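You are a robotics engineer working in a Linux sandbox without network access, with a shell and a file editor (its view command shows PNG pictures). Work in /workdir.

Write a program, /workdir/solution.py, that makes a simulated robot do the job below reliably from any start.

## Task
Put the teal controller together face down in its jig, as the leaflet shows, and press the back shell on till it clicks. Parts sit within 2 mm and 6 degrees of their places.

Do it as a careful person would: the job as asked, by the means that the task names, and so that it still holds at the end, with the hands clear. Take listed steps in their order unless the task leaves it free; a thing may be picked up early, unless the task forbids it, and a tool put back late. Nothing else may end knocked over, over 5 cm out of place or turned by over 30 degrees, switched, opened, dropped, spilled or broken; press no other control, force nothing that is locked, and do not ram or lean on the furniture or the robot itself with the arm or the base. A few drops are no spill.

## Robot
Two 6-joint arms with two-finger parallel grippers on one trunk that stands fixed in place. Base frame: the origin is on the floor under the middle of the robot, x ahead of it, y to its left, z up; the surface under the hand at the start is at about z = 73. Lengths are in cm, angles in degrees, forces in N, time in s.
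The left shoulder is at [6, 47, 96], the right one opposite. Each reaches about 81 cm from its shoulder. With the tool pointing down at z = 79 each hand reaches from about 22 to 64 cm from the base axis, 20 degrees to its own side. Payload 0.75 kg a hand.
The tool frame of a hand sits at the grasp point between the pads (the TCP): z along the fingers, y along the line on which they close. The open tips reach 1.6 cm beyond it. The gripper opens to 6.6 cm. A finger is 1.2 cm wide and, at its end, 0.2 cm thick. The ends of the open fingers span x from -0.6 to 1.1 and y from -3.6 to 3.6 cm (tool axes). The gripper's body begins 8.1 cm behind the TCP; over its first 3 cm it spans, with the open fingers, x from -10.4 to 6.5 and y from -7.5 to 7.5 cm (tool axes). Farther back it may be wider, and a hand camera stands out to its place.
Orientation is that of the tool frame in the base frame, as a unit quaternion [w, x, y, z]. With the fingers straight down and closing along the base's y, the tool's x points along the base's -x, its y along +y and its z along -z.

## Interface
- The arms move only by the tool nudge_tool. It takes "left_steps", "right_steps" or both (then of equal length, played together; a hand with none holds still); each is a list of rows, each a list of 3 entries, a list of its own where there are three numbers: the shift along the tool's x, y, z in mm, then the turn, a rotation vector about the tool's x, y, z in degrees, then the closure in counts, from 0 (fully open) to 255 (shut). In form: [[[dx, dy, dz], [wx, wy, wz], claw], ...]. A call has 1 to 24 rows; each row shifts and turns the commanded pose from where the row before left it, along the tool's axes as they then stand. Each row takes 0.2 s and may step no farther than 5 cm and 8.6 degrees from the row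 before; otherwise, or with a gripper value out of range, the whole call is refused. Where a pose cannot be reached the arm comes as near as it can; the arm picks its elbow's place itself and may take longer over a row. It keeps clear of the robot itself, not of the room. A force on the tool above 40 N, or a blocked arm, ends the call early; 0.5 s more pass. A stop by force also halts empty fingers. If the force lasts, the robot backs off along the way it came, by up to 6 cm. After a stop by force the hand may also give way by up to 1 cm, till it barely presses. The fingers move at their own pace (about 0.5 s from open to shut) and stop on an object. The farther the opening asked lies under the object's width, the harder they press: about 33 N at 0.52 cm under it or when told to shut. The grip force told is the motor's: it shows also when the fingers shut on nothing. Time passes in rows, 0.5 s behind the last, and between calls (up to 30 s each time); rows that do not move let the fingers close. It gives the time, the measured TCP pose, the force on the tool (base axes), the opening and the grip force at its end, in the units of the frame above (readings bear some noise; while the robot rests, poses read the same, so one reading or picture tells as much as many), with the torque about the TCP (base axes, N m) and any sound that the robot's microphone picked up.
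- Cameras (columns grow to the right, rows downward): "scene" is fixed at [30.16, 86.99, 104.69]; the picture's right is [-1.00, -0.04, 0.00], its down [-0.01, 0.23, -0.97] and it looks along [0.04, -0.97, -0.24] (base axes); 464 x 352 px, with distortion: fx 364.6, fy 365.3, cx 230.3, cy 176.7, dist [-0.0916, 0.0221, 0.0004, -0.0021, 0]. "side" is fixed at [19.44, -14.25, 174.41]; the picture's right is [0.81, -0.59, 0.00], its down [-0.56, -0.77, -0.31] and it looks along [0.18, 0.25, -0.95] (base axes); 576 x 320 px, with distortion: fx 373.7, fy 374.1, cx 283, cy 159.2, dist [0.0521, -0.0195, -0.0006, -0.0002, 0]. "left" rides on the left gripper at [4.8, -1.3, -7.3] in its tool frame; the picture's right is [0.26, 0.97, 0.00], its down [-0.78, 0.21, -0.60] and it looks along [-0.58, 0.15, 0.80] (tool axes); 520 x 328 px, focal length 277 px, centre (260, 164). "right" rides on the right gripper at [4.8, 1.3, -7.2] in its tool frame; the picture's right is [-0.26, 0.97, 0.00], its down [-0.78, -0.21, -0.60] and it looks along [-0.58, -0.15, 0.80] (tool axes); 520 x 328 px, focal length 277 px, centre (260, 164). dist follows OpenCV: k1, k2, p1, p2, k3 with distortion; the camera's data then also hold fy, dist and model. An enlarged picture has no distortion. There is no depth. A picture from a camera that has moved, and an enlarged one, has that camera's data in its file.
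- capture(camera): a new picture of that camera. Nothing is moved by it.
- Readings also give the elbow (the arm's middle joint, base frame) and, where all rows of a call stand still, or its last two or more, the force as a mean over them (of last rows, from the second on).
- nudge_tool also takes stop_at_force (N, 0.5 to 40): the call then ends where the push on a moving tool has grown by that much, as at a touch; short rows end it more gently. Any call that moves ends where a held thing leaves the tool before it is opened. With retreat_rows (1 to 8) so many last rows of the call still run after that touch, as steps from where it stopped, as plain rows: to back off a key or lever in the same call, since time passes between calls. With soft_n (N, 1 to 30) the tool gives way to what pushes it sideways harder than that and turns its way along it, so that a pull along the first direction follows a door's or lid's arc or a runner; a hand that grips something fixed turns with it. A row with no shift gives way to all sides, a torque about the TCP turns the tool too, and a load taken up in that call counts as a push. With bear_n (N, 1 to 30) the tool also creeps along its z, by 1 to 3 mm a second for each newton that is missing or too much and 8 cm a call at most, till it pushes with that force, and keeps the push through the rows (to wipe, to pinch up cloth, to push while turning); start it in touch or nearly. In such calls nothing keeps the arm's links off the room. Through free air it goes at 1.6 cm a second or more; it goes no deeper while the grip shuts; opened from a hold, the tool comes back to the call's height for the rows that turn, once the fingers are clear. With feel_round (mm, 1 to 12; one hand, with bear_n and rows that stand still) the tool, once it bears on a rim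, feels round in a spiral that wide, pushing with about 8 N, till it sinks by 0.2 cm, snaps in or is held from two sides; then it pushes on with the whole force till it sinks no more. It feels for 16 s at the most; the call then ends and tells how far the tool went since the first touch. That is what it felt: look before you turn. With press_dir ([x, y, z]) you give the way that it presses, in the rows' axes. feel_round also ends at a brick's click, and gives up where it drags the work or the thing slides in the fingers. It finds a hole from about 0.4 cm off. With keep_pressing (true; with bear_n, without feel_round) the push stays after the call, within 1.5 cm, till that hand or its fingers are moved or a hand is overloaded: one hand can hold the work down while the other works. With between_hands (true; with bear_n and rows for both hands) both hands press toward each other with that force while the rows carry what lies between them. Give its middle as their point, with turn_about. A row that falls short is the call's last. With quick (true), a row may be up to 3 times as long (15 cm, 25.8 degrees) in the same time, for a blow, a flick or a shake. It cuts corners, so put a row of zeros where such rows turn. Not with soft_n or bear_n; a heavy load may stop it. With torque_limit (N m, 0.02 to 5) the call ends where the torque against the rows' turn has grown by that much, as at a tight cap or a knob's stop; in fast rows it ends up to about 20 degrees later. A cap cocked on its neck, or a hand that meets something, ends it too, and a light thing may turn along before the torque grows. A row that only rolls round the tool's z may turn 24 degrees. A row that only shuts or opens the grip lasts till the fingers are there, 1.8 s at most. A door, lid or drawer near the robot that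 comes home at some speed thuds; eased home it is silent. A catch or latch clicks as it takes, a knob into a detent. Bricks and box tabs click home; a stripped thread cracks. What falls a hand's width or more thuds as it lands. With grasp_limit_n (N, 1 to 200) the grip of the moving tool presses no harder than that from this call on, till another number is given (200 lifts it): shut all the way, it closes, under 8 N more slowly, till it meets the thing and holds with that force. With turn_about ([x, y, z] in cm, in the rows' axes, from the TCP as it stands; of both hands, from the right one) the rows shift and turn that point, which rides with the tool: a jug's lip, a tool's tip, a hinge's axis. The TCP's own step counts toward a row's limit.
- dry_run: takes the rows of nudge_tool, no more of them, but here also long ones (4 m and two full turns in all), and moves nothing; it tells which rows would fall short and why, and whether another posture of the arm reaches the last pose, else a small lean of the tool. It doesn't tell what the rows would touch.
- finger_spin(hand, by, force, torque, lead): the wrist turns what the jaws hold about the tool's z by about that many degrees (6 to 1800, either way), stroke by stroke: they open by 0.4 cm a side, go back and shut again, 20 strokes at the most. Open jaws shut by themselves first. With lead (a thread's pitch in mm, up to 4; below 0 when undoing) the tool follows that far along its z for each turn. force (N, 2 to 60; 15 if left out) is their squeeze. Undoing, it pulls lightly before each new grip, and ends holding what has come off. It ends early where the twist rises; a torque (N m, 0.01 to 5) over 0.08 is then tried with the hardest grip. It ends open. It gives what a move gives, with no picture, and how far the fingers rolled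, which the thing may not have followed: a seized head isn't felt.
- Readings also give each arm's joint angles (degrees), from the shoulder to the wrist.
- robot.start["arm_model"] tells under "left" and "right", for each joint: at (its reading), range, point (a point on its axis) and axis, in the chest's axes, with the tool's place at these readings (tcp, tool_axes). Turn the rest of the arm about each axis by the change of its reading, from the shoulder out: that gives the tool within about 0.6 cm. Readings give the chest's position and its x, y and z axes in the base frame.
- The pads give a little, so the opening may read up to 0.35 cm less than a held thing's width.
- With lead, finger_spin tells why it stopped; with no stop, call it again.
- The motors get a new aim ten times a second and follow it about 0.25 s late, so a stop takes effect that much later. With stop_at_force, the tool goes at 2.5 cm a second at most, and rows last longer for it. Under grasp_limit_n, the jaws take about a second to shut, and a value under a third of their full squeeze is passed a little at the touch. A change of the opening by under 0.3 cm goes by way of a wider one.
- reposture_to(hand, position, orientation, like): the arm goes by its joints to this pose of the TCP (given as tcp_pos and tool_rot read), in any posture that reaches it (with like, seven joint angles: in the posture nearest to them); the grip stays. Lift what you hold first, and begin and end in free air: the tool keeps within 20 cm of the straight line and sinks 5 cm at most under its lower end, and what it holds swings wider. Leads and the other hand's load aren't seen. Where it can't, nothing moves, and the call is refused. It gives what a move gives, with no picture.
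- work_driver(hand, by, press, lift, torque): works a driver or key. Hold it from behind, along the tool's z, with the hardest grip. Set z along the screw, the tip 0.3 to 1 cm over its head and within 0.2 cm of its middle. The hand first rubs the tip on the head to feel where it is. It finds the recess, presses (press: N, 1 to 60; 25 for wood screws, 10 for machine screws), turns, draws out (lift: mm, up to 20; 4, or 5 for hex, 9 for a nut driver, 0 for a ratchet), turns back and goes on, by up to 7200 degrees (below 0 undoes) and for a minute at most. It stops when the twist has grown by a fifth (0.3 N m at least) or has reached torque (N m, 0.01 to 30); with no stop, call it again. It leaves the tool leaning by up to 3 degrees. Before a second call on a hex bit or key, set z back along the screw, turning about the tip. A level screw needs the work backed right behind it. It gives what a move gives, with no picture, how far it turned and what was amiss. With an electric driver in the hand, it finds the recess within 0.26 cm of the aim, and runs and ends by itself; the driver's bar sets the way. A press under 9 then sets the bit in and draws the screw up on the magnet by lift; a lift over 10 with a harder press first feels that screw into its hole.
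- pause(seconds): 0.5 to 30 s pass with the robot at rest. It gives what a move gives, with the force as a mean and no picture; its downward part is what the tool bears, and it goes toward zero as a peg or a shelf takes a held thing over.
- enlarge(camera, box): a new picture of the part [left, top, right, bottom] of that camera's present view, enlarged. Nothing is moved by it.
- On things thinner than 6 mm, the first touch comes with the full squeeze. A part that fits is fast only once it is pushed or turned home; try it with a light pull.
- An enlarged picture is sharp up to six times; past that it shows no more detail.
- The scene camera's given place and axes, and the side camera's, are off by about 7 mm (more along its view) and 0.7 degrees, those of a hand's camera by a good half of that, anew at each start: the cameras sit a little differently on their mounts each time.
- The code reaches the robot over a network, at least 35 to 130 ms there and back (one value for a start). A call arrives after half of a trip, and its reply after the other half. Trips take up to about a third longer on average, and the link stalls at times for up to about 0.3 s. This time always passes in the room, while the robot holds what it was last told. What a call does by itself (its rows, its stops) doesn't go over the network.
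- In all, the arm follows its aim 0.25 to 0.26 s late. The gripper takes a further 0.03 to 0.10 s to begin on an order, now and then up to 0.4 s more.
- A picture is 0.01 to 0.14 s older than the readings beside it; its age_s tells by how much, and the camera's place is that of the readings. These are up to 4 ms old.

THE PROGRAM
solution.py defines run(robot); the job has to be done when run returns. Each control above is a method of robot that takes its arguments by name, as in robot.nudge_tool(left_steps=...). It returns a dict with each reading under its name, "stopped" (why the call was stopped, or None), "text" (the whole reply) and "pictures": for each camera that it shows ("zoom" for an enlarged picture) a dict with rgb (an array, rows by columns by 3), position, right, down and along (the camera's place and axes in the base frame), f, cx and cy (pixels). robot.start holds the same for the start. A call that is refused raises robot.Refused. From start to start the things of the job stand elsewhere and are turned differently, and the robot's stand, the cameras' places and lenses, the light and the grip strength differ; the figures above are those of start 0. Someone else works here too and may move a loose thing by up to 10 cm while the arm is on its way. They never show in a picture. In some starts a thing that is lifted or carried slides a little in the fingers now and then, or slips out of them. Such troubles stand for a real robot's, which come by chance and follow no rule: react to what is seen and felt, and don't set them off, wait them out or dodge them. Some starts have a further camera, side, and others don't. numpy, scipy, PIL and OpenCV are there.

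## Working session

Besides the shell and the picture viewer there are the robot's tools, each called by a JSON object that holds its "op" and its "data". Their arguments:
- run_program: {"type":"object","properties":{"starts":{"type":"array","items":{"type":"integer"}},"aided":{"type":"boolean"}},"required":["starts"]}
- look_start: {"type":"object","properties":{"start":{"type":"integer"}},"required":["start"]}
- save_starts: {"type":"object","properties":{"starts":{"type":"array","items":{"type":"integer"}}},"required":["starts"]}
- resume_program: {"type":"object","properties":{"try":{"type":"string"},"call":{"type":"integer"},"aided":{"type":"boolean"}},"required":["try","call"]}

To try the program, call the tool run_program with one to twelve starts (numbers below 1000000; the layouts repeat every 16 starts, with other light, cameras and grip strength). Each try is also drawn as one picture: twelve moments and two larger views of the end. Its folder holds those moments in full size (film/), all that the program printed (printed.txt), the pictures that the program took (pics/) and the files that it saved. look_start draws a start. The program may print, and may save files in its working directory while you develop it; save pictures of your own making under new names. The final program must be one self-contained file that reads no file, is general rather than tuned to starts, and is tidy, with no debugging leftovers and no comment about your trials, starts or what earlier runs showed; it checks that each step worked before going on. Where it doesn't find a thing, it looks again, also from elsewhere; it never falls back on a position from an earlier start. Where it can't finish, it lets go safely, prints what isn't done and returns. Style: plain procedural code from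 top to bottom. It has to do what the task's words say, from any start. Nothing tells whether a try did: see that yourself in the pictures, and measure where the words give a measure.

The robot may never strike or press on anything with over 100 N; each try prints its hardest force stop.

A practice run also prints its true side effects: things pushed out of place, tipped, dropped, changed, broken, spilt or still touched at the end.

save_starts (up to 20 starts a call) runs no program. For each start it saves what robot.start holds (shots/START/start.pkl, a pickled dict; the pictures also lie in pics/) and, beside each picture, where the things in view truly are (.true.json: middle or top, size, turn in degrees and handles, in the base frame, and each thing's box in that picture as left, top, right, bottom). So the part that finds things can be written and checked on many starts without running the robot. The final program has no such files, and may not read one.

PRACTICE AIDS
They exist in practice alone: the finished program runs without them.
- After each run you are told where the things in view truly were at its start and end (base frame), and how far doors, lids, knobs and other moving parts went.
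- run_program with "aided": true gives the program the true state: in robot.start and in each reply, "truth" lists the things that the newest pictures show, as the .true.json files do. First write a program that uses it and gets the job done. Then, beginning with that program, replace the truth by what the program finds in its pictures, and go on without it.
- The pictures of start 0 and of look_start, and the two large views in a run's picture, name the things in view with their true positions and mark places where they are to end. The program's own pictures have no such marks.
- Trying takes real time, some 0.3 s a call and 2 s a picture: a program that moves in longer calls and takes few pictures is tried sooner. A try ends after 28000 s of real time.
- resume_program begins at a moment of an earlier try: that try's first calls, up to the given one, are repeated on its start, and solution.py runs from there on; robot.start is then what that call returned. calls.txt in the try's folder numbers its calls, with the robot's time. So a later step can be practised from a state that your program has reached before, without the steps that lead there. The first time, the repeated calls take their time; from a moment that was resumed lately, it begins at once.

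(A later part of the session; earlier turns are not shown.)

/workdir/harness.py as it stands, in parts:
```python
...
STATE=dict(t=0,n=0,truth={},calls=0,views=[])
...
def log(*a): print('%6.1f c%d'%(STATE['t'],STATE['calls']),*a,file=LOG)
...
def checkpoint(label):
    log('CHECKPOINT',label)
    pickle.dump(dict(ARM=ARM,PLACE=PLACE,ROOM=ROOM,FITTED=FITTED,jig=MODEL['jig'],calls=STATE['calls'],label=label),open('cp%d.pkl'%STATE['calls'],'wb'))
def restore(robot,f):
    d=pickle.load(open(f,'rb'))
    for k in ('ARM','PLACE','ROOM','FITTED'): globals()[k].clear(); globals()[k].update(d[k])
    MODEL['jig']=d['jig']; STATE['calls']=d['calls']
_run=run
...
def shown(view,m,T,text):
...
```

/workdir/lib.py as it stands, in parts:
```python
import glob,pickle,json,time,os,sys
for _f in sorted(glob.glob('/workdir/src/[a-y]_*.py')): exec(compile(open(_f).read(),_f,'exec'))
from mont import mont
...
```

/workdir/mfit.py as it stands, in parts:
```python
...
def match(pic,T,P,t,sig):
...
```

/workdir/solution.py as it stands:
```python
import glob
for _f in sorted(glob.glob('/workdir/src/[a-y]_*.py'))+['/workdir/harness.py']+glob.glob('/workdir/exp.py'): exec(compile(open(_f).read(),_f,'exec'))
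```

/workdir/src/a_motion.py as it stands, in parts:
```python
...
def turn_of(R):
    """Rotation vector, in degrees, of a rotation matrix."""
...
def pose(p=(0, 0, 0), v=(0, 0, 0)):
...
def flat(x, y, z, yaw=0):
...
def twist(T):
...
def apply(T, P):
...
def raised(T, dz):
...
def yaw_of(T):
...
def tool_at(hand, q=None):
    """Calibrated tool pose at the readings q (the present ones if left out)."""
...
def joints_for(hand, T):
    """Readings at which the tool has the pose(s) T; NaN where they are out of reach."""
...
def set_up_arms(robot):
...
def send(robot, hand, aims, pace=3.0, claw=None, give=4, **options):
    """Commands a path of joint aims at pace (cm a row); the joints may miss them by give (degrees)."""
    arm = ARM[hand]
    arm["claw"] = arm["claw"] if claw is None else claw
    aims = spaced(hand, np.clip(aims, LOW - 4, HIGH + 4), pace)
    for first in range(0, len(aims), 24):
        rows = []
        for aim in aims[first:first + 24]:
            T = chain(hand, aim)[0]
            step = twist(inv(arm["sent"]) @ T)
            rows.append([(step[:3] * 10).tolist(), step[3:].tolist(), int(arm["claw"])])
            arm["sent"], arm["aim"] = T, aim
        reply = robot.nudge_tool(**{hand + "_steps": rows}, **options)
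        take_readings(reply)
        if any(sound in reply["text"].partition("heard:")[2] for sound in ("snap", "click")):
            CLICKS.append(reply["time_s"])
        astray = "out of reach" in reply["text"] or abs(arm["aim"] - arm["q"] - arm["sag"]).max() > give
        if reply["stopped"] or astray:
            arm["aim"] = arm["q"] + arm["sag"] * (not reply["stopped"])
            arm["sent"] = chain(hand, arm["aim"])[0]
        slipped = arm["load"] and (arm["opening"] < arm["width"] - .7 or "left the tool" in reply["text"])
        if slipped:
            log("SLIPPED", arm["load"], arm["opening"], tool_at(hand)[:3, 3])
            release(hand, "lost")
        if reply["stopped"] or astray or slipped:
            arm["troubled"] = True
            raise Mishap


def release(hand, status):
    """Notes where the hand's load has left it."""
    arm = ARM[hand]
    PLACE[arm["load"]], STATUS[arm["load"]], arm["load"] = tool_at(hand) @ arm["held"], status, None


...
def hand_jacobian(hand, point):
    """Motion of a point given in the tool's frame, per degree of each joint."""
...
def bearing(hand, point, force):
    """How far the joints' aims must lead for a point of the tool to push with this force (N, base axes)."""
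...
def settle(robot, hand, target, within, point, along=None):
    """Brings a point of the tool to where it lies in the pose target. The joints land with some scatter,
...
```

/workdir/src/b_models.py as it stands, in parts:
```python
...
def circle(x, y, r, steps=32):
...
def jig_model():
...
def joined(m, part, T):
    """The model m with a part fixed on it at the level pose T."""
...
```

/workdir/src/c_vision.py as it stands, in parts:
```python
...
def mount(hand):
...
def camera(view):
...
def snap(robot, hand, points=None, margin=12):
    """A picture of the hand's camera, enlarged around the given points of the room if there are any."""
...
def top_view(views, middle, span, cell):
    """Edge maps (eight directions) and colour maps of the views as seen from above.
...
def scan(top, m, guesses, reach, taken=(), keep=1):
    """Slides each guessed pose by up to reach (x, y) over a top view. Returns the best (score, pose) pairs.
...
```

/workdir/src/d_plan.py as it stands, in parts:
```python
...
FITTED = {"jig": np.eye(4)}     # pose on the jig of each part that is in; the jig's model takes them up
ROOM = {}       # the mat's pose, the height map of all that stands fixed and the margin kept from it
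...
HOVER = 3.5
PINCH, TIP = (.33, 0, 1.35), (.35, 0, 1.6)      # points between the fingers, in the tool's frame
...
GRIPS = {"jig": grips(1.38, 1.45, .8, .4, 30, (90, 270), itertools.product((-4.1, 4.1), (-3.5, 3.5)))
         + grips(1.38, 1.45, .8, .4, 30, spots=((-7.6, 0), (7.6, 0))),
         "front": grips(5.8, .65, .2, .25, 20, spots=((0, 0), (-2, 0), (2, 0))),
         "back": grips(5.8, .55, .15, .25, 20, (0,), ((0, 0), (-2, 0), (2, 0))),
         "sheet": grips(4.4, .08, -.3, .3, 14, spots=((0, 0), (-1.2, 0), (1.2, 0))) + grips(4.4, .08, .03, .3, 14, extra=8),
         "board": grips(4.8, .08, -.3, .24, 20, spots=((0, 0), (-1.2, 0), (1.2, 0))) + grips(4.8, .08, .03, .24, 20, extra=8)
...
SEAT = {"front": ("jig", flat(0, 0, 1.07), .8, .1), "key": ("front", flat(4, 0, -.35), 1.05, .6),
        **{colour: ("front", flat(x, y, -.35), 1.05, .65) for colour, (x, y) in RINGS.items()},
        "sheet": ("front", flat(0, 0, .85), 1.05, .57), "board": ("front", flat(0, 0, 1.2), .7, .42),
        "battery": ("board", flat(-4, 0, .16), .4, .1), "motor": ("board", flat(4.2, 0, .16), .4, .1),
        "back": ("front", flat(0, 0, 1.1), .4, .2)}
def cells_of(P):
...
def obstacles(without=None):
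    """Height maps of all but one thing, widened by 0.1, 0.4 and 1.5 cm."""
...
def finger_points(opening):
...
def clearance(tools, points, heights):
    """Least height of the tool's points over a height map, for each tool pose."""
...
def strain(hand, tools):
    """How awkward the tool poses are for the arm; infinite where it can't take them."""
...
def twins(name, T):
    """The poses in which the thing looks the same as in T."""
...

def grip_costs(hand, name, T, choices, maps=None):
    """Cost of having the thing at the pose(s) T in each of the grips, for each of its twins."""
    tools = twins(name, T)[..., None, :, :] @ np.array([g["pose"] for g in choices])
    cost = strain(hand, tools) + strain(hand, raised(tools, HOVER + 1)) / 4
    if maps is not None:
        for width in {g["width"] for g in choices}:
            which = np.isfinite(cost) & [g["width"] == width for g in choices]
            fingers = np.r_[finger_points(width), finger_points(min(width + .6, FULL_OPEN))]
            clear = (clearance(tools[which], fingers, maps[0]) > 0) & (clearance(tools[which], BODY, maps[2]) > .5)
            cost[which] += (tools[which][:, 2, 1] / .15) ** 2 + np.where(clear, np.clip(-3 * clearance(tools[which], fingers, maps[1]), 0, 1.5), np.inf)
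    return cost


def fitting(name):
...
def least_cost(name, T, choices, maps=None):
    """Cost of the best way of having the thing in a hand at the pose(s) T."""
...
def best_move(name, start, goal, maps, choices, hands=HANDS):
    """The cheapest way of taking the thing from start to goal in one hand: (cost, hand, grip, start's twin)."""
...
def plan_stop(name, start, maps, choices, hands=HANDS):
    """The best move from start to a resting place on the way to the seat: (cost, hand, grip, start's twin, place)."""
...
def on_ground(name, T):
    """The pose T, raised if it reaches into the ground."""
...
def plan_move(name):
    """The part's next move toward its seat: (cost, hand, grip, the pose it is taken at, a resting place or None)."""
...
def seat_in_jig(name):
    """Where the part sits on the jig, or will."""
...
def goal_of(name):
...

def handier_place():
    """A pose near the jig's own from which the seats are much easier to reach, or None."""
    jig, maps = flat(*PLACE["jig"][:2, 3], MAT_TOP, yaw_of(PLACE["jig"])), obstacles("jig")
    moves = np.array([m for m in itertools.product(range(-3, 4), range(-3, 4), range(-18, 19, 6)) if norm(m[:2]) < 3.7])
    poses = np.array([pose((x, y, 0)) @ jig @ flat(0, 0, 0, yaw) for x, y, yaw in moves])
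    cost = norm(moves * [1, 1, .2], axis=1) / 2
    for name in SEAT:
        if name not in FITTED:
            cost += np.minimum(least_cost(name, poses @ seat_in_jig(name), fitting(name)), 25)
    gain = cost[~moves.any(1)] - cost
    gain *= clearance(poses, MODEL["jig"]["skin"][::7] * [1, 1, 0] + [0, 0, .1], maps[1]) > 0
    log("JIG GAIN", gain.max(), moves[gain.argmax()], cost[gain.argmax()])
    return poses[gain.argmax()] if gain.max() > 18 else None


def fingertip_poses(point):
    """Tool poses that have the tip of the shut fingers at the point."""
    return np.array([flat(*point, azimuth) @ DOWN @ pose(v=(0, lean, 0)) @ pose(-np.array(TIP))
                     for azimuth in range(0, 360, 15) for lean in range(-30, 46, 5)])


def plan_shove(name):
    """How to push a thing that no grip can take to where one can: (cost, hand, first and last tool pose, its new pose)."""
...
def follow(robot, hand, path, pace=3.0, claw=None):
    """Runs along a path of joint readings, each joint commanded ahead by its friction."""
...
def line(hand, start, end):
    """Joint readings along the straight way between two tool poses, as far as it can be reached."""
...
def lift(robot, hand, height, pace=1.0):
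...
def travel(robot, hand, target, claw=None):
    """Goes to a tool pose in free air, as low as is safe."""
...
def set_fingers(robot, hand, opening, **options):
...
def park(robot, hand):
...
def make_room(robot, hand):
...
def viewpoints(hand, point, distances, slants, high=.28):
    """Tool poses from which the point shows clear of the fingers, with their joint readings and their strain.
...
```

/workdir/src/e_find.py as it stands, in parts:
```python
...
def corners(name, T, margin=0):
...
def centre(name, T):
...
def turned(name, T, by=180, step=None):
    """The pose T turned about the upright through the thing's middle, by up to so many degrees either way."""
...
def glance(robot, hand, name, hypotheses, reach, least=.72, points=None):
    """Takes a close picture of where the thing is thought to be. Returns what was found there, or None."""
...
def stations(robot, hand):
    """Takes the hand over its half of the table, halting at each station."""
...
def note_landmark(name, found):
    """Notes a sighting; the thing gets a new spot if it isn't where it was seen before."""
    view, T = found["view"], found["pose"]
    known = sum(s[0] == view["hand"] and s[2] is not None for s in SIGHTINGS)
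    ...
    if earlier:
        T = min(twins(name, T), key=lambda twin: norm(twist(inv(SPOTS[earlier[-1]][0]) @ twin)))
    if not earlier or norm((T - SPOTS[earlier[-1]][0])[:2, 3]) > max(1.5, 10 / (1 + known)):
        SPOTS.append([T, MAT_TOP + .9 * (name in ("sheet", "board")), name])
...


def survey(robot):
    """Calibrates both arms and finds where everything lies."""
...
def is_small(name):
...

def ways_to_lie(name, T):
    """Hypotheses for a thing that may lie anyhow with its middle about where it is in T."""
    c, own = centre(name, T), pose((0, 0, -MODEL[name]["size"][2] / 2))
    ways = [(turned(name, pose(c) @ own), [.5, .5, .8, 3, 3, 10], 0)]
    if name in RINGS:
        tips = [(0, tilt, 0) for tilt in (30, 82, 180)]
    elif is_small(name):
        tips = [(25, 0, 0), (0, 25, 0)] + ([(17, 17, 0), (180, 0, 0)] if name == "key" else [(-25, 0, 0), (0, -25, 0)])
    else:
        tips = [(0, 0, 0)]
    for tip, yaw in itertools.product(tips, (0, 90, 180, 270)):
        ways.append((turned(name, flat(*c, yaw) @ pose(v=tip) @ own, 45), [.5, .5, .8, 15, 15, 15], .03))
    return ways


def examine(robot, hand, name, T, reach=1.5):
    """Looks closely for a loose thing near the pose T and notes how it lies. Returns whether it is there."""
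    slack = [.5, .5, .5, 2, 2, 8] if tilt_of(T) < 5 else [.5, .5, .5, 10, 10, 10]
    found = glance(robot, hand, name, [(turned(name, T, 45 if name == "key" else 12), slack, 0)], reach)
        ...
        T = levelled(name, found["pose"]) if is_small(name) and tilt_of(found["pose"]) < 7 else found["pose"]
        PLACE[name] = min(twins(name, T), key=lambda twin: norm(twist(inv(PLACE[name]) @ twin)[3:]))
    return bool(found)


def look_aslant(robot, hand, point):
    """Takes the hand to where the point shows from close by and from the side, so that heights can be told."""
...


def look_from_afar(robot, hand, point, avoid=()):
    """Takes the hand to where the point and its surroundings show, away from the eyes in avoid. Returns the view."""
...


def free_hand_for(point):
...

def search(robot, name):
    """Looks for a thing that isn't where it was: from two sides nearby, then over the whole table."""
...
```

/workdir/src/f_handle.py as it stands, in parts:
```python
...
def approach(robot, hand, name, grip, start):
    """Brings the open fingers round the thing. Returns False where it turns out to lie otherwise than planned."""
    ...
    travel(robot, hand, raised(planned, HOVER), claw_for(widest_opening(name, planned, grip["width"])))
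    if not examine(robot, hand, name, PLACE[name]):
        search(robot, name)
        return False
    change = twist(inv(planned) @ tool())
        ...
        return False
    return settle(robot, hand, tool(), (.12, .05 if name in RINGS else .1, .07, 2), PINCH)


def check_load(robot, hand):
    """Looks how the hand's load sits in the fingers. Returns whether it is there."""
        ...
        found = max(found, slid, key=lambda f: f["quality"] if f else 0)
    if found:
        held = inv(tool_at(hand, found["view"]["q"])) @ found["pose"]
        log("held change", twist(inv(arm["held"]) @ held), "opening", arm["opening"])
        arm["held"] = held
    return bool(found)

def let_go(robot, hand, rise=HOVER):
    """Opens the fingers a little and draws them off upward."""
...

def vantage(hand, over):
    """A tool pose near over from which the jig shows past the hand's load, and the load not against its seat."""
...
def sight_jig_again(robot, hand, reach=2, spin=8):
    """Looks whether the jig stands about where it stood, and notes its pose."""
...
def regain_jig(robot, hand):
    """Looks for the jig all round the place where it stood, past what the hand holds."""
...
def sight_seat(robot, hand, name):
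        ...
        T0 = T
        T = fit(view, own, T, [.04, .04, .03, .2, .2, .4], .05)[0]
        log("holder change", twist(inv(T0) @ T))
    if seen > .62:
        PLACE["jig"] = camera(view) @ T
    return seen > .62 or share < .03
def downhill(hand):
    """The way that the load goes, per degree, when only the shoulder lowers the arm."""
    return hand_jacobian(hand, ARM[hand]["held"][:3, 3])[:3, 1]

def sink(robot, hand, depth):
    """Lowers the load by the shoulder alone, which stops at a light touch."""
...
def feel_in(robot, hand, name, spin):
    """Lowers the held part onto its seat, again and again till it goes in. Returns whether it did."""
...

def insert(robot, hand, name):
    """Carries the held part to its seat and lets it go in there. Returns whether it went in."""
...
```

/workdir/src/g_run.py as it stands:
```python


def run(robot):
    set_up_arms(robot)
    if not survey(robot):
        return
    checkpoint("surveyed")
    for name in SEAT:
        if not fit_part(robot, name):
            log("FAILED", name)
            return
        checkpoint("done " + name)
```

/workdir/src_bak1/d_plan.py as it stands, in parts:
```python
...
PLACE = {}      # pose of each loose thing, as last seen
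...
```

```bash
cd /workdir && python3 - <<'E'
def sub(f,a,b,n=1):
    s=open(f).read(); assert s.count(a)>=1,(f,a); open(f,'w').write(s.replace(a,b,n))
def between(f,a,b,new):
    s=open(f).read(); i=s.index(a); j=s.index(b,i+1) if b else len(s); open(f,'w').write(s[:i]+new+s[j:])
E_='src/e_find.py'
sub(E_,'''        if found:
            taken.append((name, found[0][1]))
            PLACE.setdefault(name, found[0][1])
''','''        taken += [(name, T) for _, T in found]
        PLACE.setdefault(name, found[0][1] if found else guess)
        STATUS[name] = "loose" if found else "lost"
''')
between(E_,'def ways_to_lie(','def examine(','''def ways_to_lie(name, T):
    """Hypotheses for a thing that may lie anyhow with its middle about where it is in T."""
    c, own = centre(name, T), pose((0, 0, -MODEL[name]["size"][2] / 2))
    ways = [(turned(name, pose(c) @ own), [.5, .5, .8, 3, 3, 10], 0)]
    yaws, spin = (0, 90, 180, 270), 45
    if name in RINGS:
        tips = [(0, tilt, 0) for tilt in (30, 82, 180)]
    elif is_small(name):
        tips = [(25, 0, 0), (0, 25, 0)] + ([(17, 17, 0), (180, 0, 0)] if name == "key" else [(-25, 0, 0), (0, -25, 0)])
    else:
        tips, spin = [(0, 0, 0), (18, 0, 0), (-18, 0, 0), (0, 8, 0), (0, -8, 0)], 15
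        yaws = yaw_of(T) + np.arange(0, MODEL[name]["period"], 180)
    for tip, yaw in itertools.product(tips, yaws):
        ways.append((turned(name, flat(*c, yaw) @ pose(v=tip) @ own, spin), [.5, .5, .8, 15, 15, 15], .03))
    return ways


''')
sub(E_,'''        PLACE[name] = min(twins(name, T), key=lambda twin: norm(twist(inv(PLACE[name]) @ twin)[3:]))
    return bool(found)''','''        PLACE[name], STATUS[name] = nearest_twin(name, T, PLACE[name]), "loose"
    return bool(found)''')
between(E_,'def look_aslant(','def look_from_afar(','''def look_aslant(robot, hand, point, avoid=()):
    """Takes the hand to where the point shows from close by and from the side, away from the eyes in avoid."""
    tools, q, cost = viewpoints(hand, point, (20, 24, 30), (35, 45), .15)
    eyes = (tools @ mount(hand))[:, :3, 3]
    cost = cost + norm(eyes - point, axis=1) / 4 + norm(q - ARM[hand]["q"], axis=1) / 20
    for eye in avoid:
        cost = cost + np.maximum(14 - norm(eyes - eye, axis=1), 0)
    travel(robot, hand, tools[cost.argmin()], claw=0)


''')
between(E_,'def search(',None,'''def grounded(name, T, eye):
    """The pose T, slid along the line of sight till the thing rests on what is under it."""
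    heights = obstacles(name)[0]
    for _ in range(3):
        skin, ray = apply(T, MODEL[name]["skin"]), centre(name, T) - eye
        T = pose(ray * (np.median(heights[cells_of(skin)]) - skin[:, 2].min()) / ray[2]) @ T
    return T


def search(robot, name):
    """Looks for a thing that isn't where it was: from two sides nearby, then over the whole table."""
    m, eyes = MODEL[name], []
    STATUS[name] = "lost"
    for attempt in range(3):
        middle, reach = np.r_[PLACE[name][:2, 3], MAT_TOP + m["face"]], np.array([13, 13])
        hand = free_hand_for(middle)
        if attempt < 2:
            views = [look_from_afar(robot, hand, middle, eyes)]
            eyes.append(camera(views[0])[:3, 3])
        else:
            views = [view for hand in HANDS if not ARM[hand]["load"] for view in stations(robot, hand)]
            middle[:2], reach = ROOM["mat"][:2, 3], np.array([22, 44])
        top = top_view(views, middle, reach + 10, .16 if attempt < 2 else .2)
        taken = [(other, T) for other, T in PLACE.items() if STATUS[other] != "lost" and is_small(name) and is_small(other)]
        for _, T in scan(top, m, turned(name, flat(*middle[:2], MAT_TOP)), reach, taken, 3):
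            T = grounded(name, T, top["eye"])
            log("candidate", name, T[:3, 3])
            if attempt == 2:
                hand = free_hand_for(T[:3, 3])
                look_from_afar(robot, hand, T[:3, 3])
            if examine(robot, hand, name, T):
                return True
    return False
''')
sub('src/d_plan.py','''def grip_costs(''','''def nearest_twin(name, T, like):
    return min(twins(name, T), key=lambda twin: norm(turn_of(like[:3, :3].T @ twin[:3, :3])))


def grip_costs(''')
sub(E_,'''        T = min(twins(name, T), key=lambda twin: norm(twist(inv(SPOTS[earlier[-1]][0]) @ twin)))
''','''        T = nearest_twin(name, T, SPOTS[earlier[-1]][0])
''')

F='src/f_handle.py'
sub(F,'''    if not examine(robot, hand, name, PLACE[name]):
        search(robot, name)
        return False''','''    if not examine(robot, hand, name, PLACE[name]):
        STATUS[name] = "lost"
        return False''')
sub(F,'''    return settle(robot, hand, tool(), (.12, .05 if name in RINGS else .1, .07, 2), PINCH)
''','''    settled = settle(robot, hand, tool(), (.12, .05 if name in RINGS else .1, .07, 2), PINCH)
    if name in ("sheet", "board") and clearance(tool(), finger_points(grip["width"]), ROOM["ground"]) < .1:
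        sink(robot, hand, .4)
    return settled
''')
between(F,'def let_go(','def vantage(','''def let_go(robot, hand, status="loose", rise=HOVER):
    """Opens the fingers a little and draws them off upward."""
    release(hand, status)
    set_fingers(robot, hand, ARM[hand]["width"] + .6)
    lift(robot, hand, rise)


def pick(robot, hand, name, grip, start):
    """Takes the thing up. Returns whether the hand holds it."""
    arm, before = ARM[hand], PLACE[name]
    askew = name == "back" and distance_to_seat(name) < 1.5
    if not approach(robot, hand, name, grip, start):
        return False
    if askew:       # the shell hides the jig, which was last seen together with it
        relative = twist(inv(before) @ PLACE["jig"])
        PLACE["jig"] = flat(*PLACE[name][:3, 3], yaw_of(PLACE[name])) @ flat(*relative[:3], yaw_of(inv(before) @ PLACE["jig"]))
    set_fingers(robot, hand, 0, grasp_limit_n=grip["squeeze"])
    held = nearest_twin(name, inv(tool_at(hand)) @ PLACE[name], inv(grip["pose"]))
    held[1, 3] = inv(grip["pose"])[1, 3]
    log("shut", arm["opening"], STATE["last"][hand + "_finger_force"], "grip error", twist(grip["pose"] @ held))
    arm.update(load=name, held=held, width=grip["width"])
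    if name in ("sheet", "board") and abs(PLACE[name][2, 3] - MAT_TOP - .9) < .35 and distance_to_seat(name) > 8:
        np.maximum.at(ROOM["ground"], cells_of(apply(PLACE[name], MODEL[name]["skin"] * [1, .6, 0])), MAT_TOP + .9)
    if abs(arm["opening"] - grip["width"] + .1) < .45:
        lift(robot, hand, 1.5)
        if check_load(robot, hand):
            return True
        lift(robot, hand, PLACE[name][2, 3] - (tool_at(hand) @ held)[2, 3])
    let_go(robot, hand)
    return False


def put_down(robot, hand, name):
    """Sets the held thing down on the mat, where it can be taken up again in a better grip."""
    arm = ARM[hand]
    lift(robot, hand, 1)
    grip = dict(pose=inv(arm["held"]), width=arm["width"], cost=0)
    stop = plan_stop(name, tool_at(hand) @ arm["held"], obstacles(), [grip], [hand])[4]
    log("STOP", stop if stop is None else stop[:3, 3])
    if stop is None:
        return
    stop = twins(name, stop)[grip_costs(hand, name, stop, [grip], obstacles()).argmin()]
    travel(robot, hand, raised(stop, 2.5) @ inv(arm["held"]))
    check_load(robot, hand)
    settle(robot, hand, raised(stop, .5) @ inv(arm["held"]), (.4, .4, .2, 3), arm["held"][:3, 3])
    sink(robot, hand, .9)
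    log("put down at", (tool_at(hand) @ arm["held"])[:3, 3])
    let_go(robot, hand)


def shove(robot, name):
    """Pushes a thing that no grip can take to where one can. Returns False where there is no way to."""
    cost, hand, first, last, end = plan_shove(name)
    log("SHOVE", name, cost, hand)
    if not np.isfinite(cost):
        return False
    before = PLACE[name]
    make_room(robot, hand)
    travel(robot, hand, raised(first, HOVER), claw=250)
    examine(robot, hand, name, before)
    shift = pose(centre(name, PLACE[name]) - centre(name, before))
    settle(robot, hand, shift @ raised(first, .5), (.3, .3, .2, 3), TIP)
    settle(robot, hand, shift @ first, (.3, .3, .1, 3), TIP)
    follow(robot, hand, line(hand, tool_at(hand), shift @ last), .6)
    PLACE[name], STATUS[name] = shift @ end, "lost"
    follow(robot, hand, line(hand, tool_at(hand), pose((first - last)[:3, 3] / 5 + [0, 0, HOVER]) @ tool_at(hand)), 1)
    return True


def shift_jig(robot):
    """Slides the jig a little, by one of its posts, if its seats are hard to reach where it stands."""
    goal = handier_place()
    for _ in range(0 if goal is None else 3):
        cost, hand, grip, start = best_move("jig", on_ground("jig", PLACE["jig"]), goal, obstacles("jig"), GRIPS["jig"])
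        if not np.isfinite(cost) or not approach(robot, hand, "jig", grip, start):
            return
        set_fingers(robot, hand, 0, grasp_limit_n=grip["squeeze"])
        move = flat(*goal[:2, 3], 0, yaw_of(goal)) @ inv(flat(*PLACE["jig"][:2, 3], 0, yaw_of(PLACE["jig"])))
        before = tool_at(hand)
        follow(robot, hand, line(hand, before, move @ before), .5)
        PLACE["jig"] = tool_at(hand) @ inv(before) @ PLACE["jig"]
        set_fingers(robot, hand, grip["width"] + 1)
        lift(robot, hand, HOVER)
        look_aslant(robot, hand, centre("jig", PLACE["jig"]))
        examine(robot, hand, "jig", PLACE["jig"], 3)
        miss = twist(inv(goal) @ PLACE["jig"])
        log("DRAGGED", miss)
        if norm(miss[:2]) < 1.3 and abs(miss[5]) < 7:
            return


def distance_to_seat(name):
    return norm((PLACE[name] - goal_of(name))[:2, 3])


''')
sub(F,'''        T0 = T
        T = fit(view, own, T, [.04, .04, .03, .2, .2, .4], .05)[0]
        log("holder change", twist(inv(T0) @ T))
''','''        T = fit(view, own, T, [.04, .04, .03, .2, .2, .4], .05)[0]
''')
sub(F,'''    return hand_jacobian(hand, ARM[hand]["held"][:3, 3])[:3, 1]''','''    return hand_jacobian(hand, ARM[hand]["held"][:3, 3] if ARM[hand]["load"] else TIP)[:3, 1]''')
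between(F,'def insert(',None,'''def hook_on(robot, hand, spin):
    """Sets the back shell down a little beyond its place with its far edge low, draws it against the tabs and levels it."""
    arm, goal, way = ARM[hand], goal_of("back") @ spin, downhill(hand)
    point, far = arm["held"][:3, 3], np.sign(goal[:3, :2].T @ (goal[:3, 3] - SHOULDER[hand]))

    def tool(x, y, roll, z=0):
        return goal @ pose((far[0] * x, far[1] * y, z), (-far[1] * roll, 0, 0)) @ inv(arm["held"])

    settle(robot, hand, pose(way * .35 / way[2]) @ tool(.2, .3, 3, .3), (.07, .1, .12, .7), point, way)
    log("above", twist(inv(goal) @ tool_at(hand) @ arm["held"]), far)
    sink(robot, hand, .6)
    log("sunk", twist(inv(goal) @ tool_at(hand) @ arm["held"]), arm["force"])
    CLICKS.clear()
    down = arm["sag"] + bearing(hand, point, [0, 0, -5])
    for stroke in ([(.2, 0, 3), (.2, -.3, 3), (.2, -.6, 3)], [(.2, -.6, 2), (.2, -.6, 1), (.2, -.5, 0)],
                   [(0, -.4, 0), (-.3, -.4, 0), (-.6, -.4, 0)], [(-.3, -.2, 0), (0, 0, 0)]):
        if not CLICKS:
            send(robot, hand, np.repeat([joints_for(hand, tool(*step)) + down for step in stroke], 2, 0))
            log("stroke", twist(inv(goal) @ tool_at(hand) @ arm["held"]), arm["force"])
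    send(robot, hand, [arm["q"] + arm["sag"]])
    return True


def insert(robot, hand, name):
    """Carries the held part to its seat and lets it go in there. Returns whether it did."""
    arm, (_, _, entry, release_height) = ARM[hand], SEAT[name]

    def tool(height):
        return raised(goal_of(name) @ spin, entry + height) @ inv(arm["held"])

    for attempt in range(3):
        grip = dict(pose=inv(arm["held"]), width=arm["width"])
        cost = grip_costs(hand, name, raised(goal_of(name), release_height), [grip], obstacles())[:, 0]
        cost = np.minimum(cost, 50 + grip_costs(hand, name, goal_of(name), [grip])[:, 0])
        spin = twins(name, np.eye(4))[cost.argmin()]
        if np.isinf(cost.min()):
            return False
        if name != "back" or distance_to_seat(name) > 1.5:
            travel(robot, hand, vantage(hand, tool(2.5)))
            if not check_load(robot, hand):
                return False
            if not sight_jig_again(robot, hand):
                if not regain_jig(robot, hand):
                    STATUS["jig"] = "lost"
                    return False
                continue
        travel(robot, hand, tool(2))
        checkpoint("over " + name)
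        settle(robot, hand, tool(.6), (.2, .2, .25, 2), arm["held"][:3, 3])
        if hook_on(robot, hand, spin) if name == "back" else feel_in(robot, hand, name, spin):
            let_go(robot, hand, "laid", 2.5)
            return True
        lift(robot, hand, 2)
    return False


def sight_in_seat(robot, hand, name):
    """Finds the jig and then the part at its seat, from where the hand is. Returns the part's sighting or None."""
    seat = inv(PLACE["jig"]) @ nearest_twin(name, goal_of(name), PLACE[name])
    view, whole = snap(robot, hand, corners("jig", PLACE["jig"], 1)), joined(MODEL["jig"], MODEL[name], seat)
    own = dict(whole, edges=whole["edges"][:-len(MODEL[name]["edges"])])
    T, seen, share = max((fit(view, own, inv(camera(view)) @ PLACE["jig"] @ pose(shift), [.4, .4, .3, 1, 1, 2], .3)[:3]
                          for shift in at(np.r_[[[0, 0]], circle(0, 0, .4, 6)], 0)), key=lambda f: f[1])
    shown(view, own, T, "under %s seen %.2f share %.2f" % (twist(inv(PLACE["jig"]) @ camera(view) @ T), seen, share))
    if seen < .6:
        return None
    PLACE["jig"] = camera(view) @ T
    goal = PLACE["jig"] @ seat
    return glance(robot, hand, name, [(turned(name, goal, 3), [.1, .1, .05, .5, .5, 4], 0)]
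                  + [([raised(goal, h)], [.2, .2, .3, 6, 6, 4], .04) for h in (.3, .7)], .4, .6)


def check_seat(robot, name):
    """Looks whether the part sits right, from a second side if in doubt; if so it becomes a part of the jig."""
    hand, eyes = min(HANDS, key=lambda hand: norm((tool_at(hand) - PLACE["jig"])[:3, 3])), []
    for _ in range(2):
        look_aslant(robot, hand, (centre(name, goal_of(name)) + centre("jig", PLACE["jig"])) / 2, eyes)
        eyes.append((tool_at(hand) @ mount(hand))[:3, 3])
        found = sight_in_seat(robot, hand, name)
        if not found:
            continue
        # Distance is the least sure part of a sighting, so the part is slid along the line of sight to its seat's height.
        PLACE[name], ray = found["pose"], centre(name, found["pose"]) - eyes[-1]
        goal = nearest_twin(name, goal_of(name), PLACE[name])
        high = (inv(goal) @ PLACE[name])[2, 3]
        miss = twist(inv(goal) @ pose(-ray * high / ray[2]) @ PLACE[name])
        log("SEATED", name, miss, "%.2f" % high, STATE["truth"].get(name, {}).get("foot_top_z"), STATE["truth"].get(name, {}).get("tilt"))
        if norm(miss[:2]) < (.22 if is_small(name) else .3) and high < (.5 if is_small(name) else .3) and norm(miss[3:5]) < 7:
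            seat = inv(PLACE["jig"]) @ goal
            return fix_on_jig(name, seat @ flat(*miss[:2], 0, miss[5]) if name in ("sheet", "board") else seat)
    STATUS[name] = "loose" if found else "lost"


def fix_on_jig(name, seat):
    FITTED[name], STATUS[name], MODEL["jig"] = seat, "fitted", joined(MODEL["jig"], MODEL[name], seat)
    del PLACE[name]


def take_off_jig(name, status):
    """Makes a part count as a thing of its own again."""
    PLACE[name], STATUS[name], MODEL["jig"] = goal_of(name), status, jig_model()
    del FITTED[name]
    for other in list(FITTED)[1:]:
        MODEL["jig"] = joined(MODEL["jig"], MODEL[other], FITTED[other])


def press(robot, point, force):
    """Presses on a point from above with shut fingers."""
    tools = fingertip_poses(point)
    costs = [strain(hand, tools) + strain(hand, raised(tools, HOVER)) / 4 + 30 * (1 + tools[:, 2, 2])
             + norm(joints_for(hand, tools) - ARM[hand]["q"], axis=1) / 100 for hand in HANDS]
    k, best = np.unravel_index(np.nan_to_num(costs, nan=np.inf).argmin(), (2, len(tools)))
    hand, tool, arm = HANDS[k], tools[best], ARM[HANDS[k]]
    make_room(robot, hand)
    travel(robot, hand, raised(tool, 2), claw=250)
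    settle(robot, hand, raised(tool, .5), (.3, .3, .2, 3), TIP)
    sink(robot, hand, .9)
    for share in (.3, .7, 1, 0):
        send(robot, hand, [arm["q"] + arm["sag"] + bearing(hand, TIP, [0, 0, -force * share])], .5, give=9)
        log("PRESS", share * force, apply(tool_at(hand), TIP) - point, arm["force"])
    lift(robot, hand, HOVER)
''')
open('src/g_run.py','w').write('''

# ---------------------------------------------------------------- the job

def recover(robot):
    """Gets the hands into free air after a mishap."""
    for hand, arm in ARM.items():
        if arm["troubled"]:
            arm["troubled"] = False
            lift(robot, hand, 2.5)


def fetch(robot, name):
    """Takes a loose part a step toward its seat. Returns False where it can't be got at."""
    if name == "front" or np.isinf(least_cost(name, goal_of(name), fitting(name))):
        shift_jig(robot)
    cost, hand, grip, start, stop = plan_move(name)
    log("PLAN", name, "%.1f" % cost, hand, grip and "lean %.0f" % (np.arcsin(grip["pose"][2, 0]) / RAD), grip and grip["width"], stop if stop is None else stop[:2, 3])
    if np.isinf(cost):
        return shove(robot, name)
    if pick(robot, hand, name, grip, start) and stop is not None:
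        put_down(robot, hand, name)
    return True


def next_step(robot, name):
    """Does what the part's present state calls for. Returns False where nothing more can be done."""
    recover(robot)
    for hand in HANDS:
        if ARM[hand]["load"]:
            if not insert(robot, hand, name):
                put_down(robot, hand, name)
            return True
    if STATUS["jig"] == "lost":
        return search(robot, "jig")
    if STATUS[name] == "laid":
        check_seat(robot, name)
        return True
    return search(robot, name) if STATUS[name] == "lost" else fetch(robot, name)


def fit_part(robot, name):
    """Gets one part into its seat. Returns whether it sits there."""
    for _ in range(30):
        try:
            if STATUS[name] == "fitted" or not next_step(robot, name):
                break
        except Mishap:
            pass
    return STATUS[name] == "fitted"


def press_home(robot):
    """Presses the back shell down: in the middle, and at its ends if it hasn't clicked yet. Returns whether it has."""
    for x in (0, 4, -4):
        try:
            recover(robot)
            press(robot, apply(goal_of("back"), [x, 0, 1.7]), 20)
        except Mishap:
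            pass
        if CLICKS:
            return True
    return False


def assemble(robot):
    """Does the job. Returns what isn't done, or None."""
    if not survey(robot):
        return "the jig wasn't found, so nothing is put together"
    checkpoint("surveyed")
    return carry_on(robot)


def carry_on(robot):
    for name in SEAT:
        if not fit_part(robot, name):
            return "not fitted: " + ", ".join(part for part in SEAT if part not in FITTED)
        checkpoint("done " + name)
    for _ in range(3):
        if press_home(robot):
            return None
        take_off_jig("back", "loose")
        if not fit_part(robot, "back"):
            break
    return "the back shell hasn't clicked home"


def clear_hands(robot):
    """Puts down whatever is still held and takes both hands away."""
    for _ in range(3):
        try:
            recover(robot)
            for hand in HANDS:
                if ARM[hand]["load"]:
                    put_down(robot, hand, ARM[hand]["load"])
                park(robot, hand)
            return
        except Mishap:
            pass


def run(robot):
    set_up_arms(robot)
    undone = assemble(robot)
    clear_hands(robot)
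    print("Not done: " + undone if undone else "The controller is put together and its back shell has clicked home.")
''')
H='harness.py'
sub(H,"dict(ARM=ARM,PLACE=PLACE,","dict(ARM=ARM,STATUS=STATUS,PLACE=PLACE,")
sub(H,"    MODEL['jig']=d['jig']; STATE","    STATUS.update(d.get('STATUS') or {n:'fitted' if n in FITTED and n!='jig' else 'loose' for n in MODEL})\n    for a in ARM.values(): a.setdefault('troubled',False)\n    MODEL['jig']=d['jig']; STATE")
E
cat > chk.sh <<'E'
#!/bin/bash
# undefined-name check
cd /workdir; cat src/[a-y]_*.py > /tmp/all.py; python3 - <<'P'
import ast,builtins
src=open('/tmp/all.py').read(); t=ast.parse(src)
defined=set(dir(builtins))|{'log','trace','shown','checkpoint','STATE'}
for n in ast.walk(t):
    if isinstance(n,(ast.FunctionDef,ast.ClassDef)): defined.add(n.name)
    if isinstance(n,ast.Name) and not isinstance(n.ctx,ast.Load): defined.add(n.id)
    if isinstance(n,ast.arg): defined.add(n.arg)
    if isinstance(n,ast.alias): defined.add(n.asname or n.name)
    if isinstance(n,ast.ExceptHandler) and n.name: defined.add(n.name)
used={n.id for n in ast.walk(t) if isinstance(n,ast.Name) and isinstance(n.ctx,ast.Load)}
print('undefined',used-defined)
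top={n.name for n in t.body if isinstance(n,ast.FunctionDef)}
print('unused',top-used-{'run'})
for f in t.body:
    if isinstance(f,ast.FunctionDef):
        loc={n.id for n in ast.walk(f) if isinstance(n,ast.Name) and not isinstance(n.ctx,ast.Load)}|{n.arg for n in ast.walk(f) if isinstance(n,ast.arg)}
        called={n.func.id for n in ast.walk(f) if isinstance(n,ast.Call) and isinstance(n.func,ast.Name)}
        if loc&top&called: print('shadow',f.name,loc&top&called)
P
E
chmod +x chk.sh; ./chk.sh; grep -n "release" src/f_handle.py
```

```text
undefined set()
unused set()
64:    release(hand, status)
230:    arm, (_, _, entry, release) = ARM[hand], SEAT[name]
251:            if off()[2] > release - entry + .1:
252:                step = np.r_[0, 0, release - entry - off()[2], 0, 0, 0]
285:    arm, (_, _, entry, release_height) = ARM[hand], SEAT[name]
292:        cost = grip_costs(hand, name, raised(goal_of(name), release_height), [grip], obstacles())[:, 0]
```

```bash
cd /workdir && cat > ed.py <<'E'
def sub(f,a,b,n=1):
    s=open(f).read(); assert s.count(a)>=1,(f,a); open(f,'w').write(s.replace(a,b,n))
def between(f,a,b,new):
    s=open(f).read(); i=s.index(a); j=s.index(b,i+1) if b else len(s); open(f,'w').write(s[:i]+new+s[j:])
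A,B,C,D,E_,F,G,H=['/workdir/src/'+f+'.py' for f in 'a_motion b_models c_vision d_plan e_find f_handle g_run'.split()]+['/workdir/harness.py']
E
python3 - <<'E'
from ed import *
sub(A,'release(hand, "lost")','note_release(hand, "lost")'); sub(A,'def release(','def note_release('); sub(F,'    release(hand, status)','    note_release(hand, status)')
sub(F,'release_height','release',9)
between(D,'def handier_place(','def fingertip_poses(','''def handier_place():
    """A pose near the one that the jig was found in from which its seats are much easier to reach, or None."""
    if "home" not in ROOM or norm((PLACE["jig"] - ROOM["home"])[:2, 3]) > 5:
        ROOM["home"] = PLACE["jig"]
    now, home = (flat(*T[:2, 3], MAT_TOP, yaw_of(T)) for T in (PLACE["jig"], ROOM["home"]))
    poses = np.array([now] + [pose((x, y, 0)) @ home @ flat(0, 0, 0, yaw) for x in range(-3, 4) for y in range(-3, 4)
                              for yaw in range(-18, 19, 6) if np.hypot(x, y) < 3.7])
    cost = np.array([norm(twist(inv(now) @ T) * [1, 1, 0, 0, 0, .2]) / 2 for T in poses])
    for name in SEAT:
        if name not in FITTED:
            cost += np.minimum(least_cost(name, poses @ seat_in_jig(name), fitting(name)), 25)
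    gain = (cost[0] - cost) * (clearance(poses, MODEL["jig"]["skin"][::7] * [1, 1, 0], obstacles("jig")[1]) > -.1)
    log("JIG GAIN", gain.max(), twist(inv(now) @ poses[gain.argmax()]), cost[gain.argmax()])
    return poses[gain.argmax()] if gain.max() > 18 else None


''')
between(F,'def shift_jig(','def distance_to_seat(','''def shift_jig(robot):
    """Slides the jig a little, by one of its posts, if its seats are hard to reach. Returns whether it set about it."""
    goal = handier_place()
    if goal is None:
        return False
    cost, hand, grip, start = best_move("jig", on_ground("jig", PLACE["jig"]), goal, obstacles("jig"), GRIPS["jig"])
    if np.isfinite(cost) and approach(robot, hand, "jig", grip, start):
        set_fingers(robot, hand, 0, grasp_limit_n=grip["squeeze"])
        move = flat(*goal[:2, 3], 0, yaw_of(goal)) @ inv(flat(*PLACE["jig"][:2, 3], 0, yaw_of(PLACE["jig"])))
        before = tool_at(hand)
        follow(robot, hand, line(hand, before, move @ before), .5)
        PLACE["jig"] = tool_at(hand) @ inv(before) @ PLACE["jig"]
        set_fingers(robot, hand, grip["width"] + 1)
        lift(robot, hand, HOVER)
        look_aslant(robot, hand, centre("jig", PLACE["jig"]))
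        if not examine(robot, hand, "jig", PLACE["jig"], 3):
            STATUS["jig"] = "lost"
        log("DRAGGED", twist(inv(goal) @ PLACE["jig"]))
    return np.isfinite(cost)


''')
sub(G,'''    if name == "front" or np.isinf(least_cost(name, goal_of(name), fitting(name))):
        shift_jig(robot)
''','''    if (name == "front" or np.isinf(least_cost(name, goal_of(name), fitting(name)))) and shift_jig(robot):
        return True
''')
E
./chk.sh
cat > sumry.py <<'E'
import sys,re,glob
# one line per run: time, parts done, notable events
for d in sys.argv[1:]:
    L=open(d+'/log.txt').read().split('\n'); out=[]; 
    for l in L:
        m=re.match(r'\s*([\d.]+) c(\d+) (.*)',l)
        if not m: continue
        t,c,x=m.groups(); w=x.split()
        if x.startswith('CHECKPOINT done'): out.append('|')
        elif x.startswith('CHECKPOINT surv'): out.append('sv%d|'%float(t))
        elif w[0]=='PLAN': out.append(w[1][:3]+('*' if x.endswith(']') else ''))
        elif w[0]=='before': out.append('.')
        elif w[0]=='rubbed': out.append('r')
        elif w[0]=='above': out.append('h')
        elif w[0] in('SLIPPED','CRASH','SHOVE','DRAGGED','unsettled'): out.append(f' {w[0]}@{c} ')
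        elif w[0]=='STOPPED' and 'left the tool' not in x: out.append(f' STOP@{c} ')
        elif w[0]=='SOUND': out.append(f'<{w[-1]}>')
        elif w[0]=='candidate': out.append('?')
        elif w[0]=='SEATED': out.append('s')
        elif x.startswith('lies otherwise'): out.append('~')
        elif x.startswith('PRESS 20'): out.append('P')
        elif w[0]=='END': out.append(' END%d c%s'%(float(t),c))
    print(d.split('/')[-1],''.join(out))
E
```

```text
undefined set()
unused set()
```

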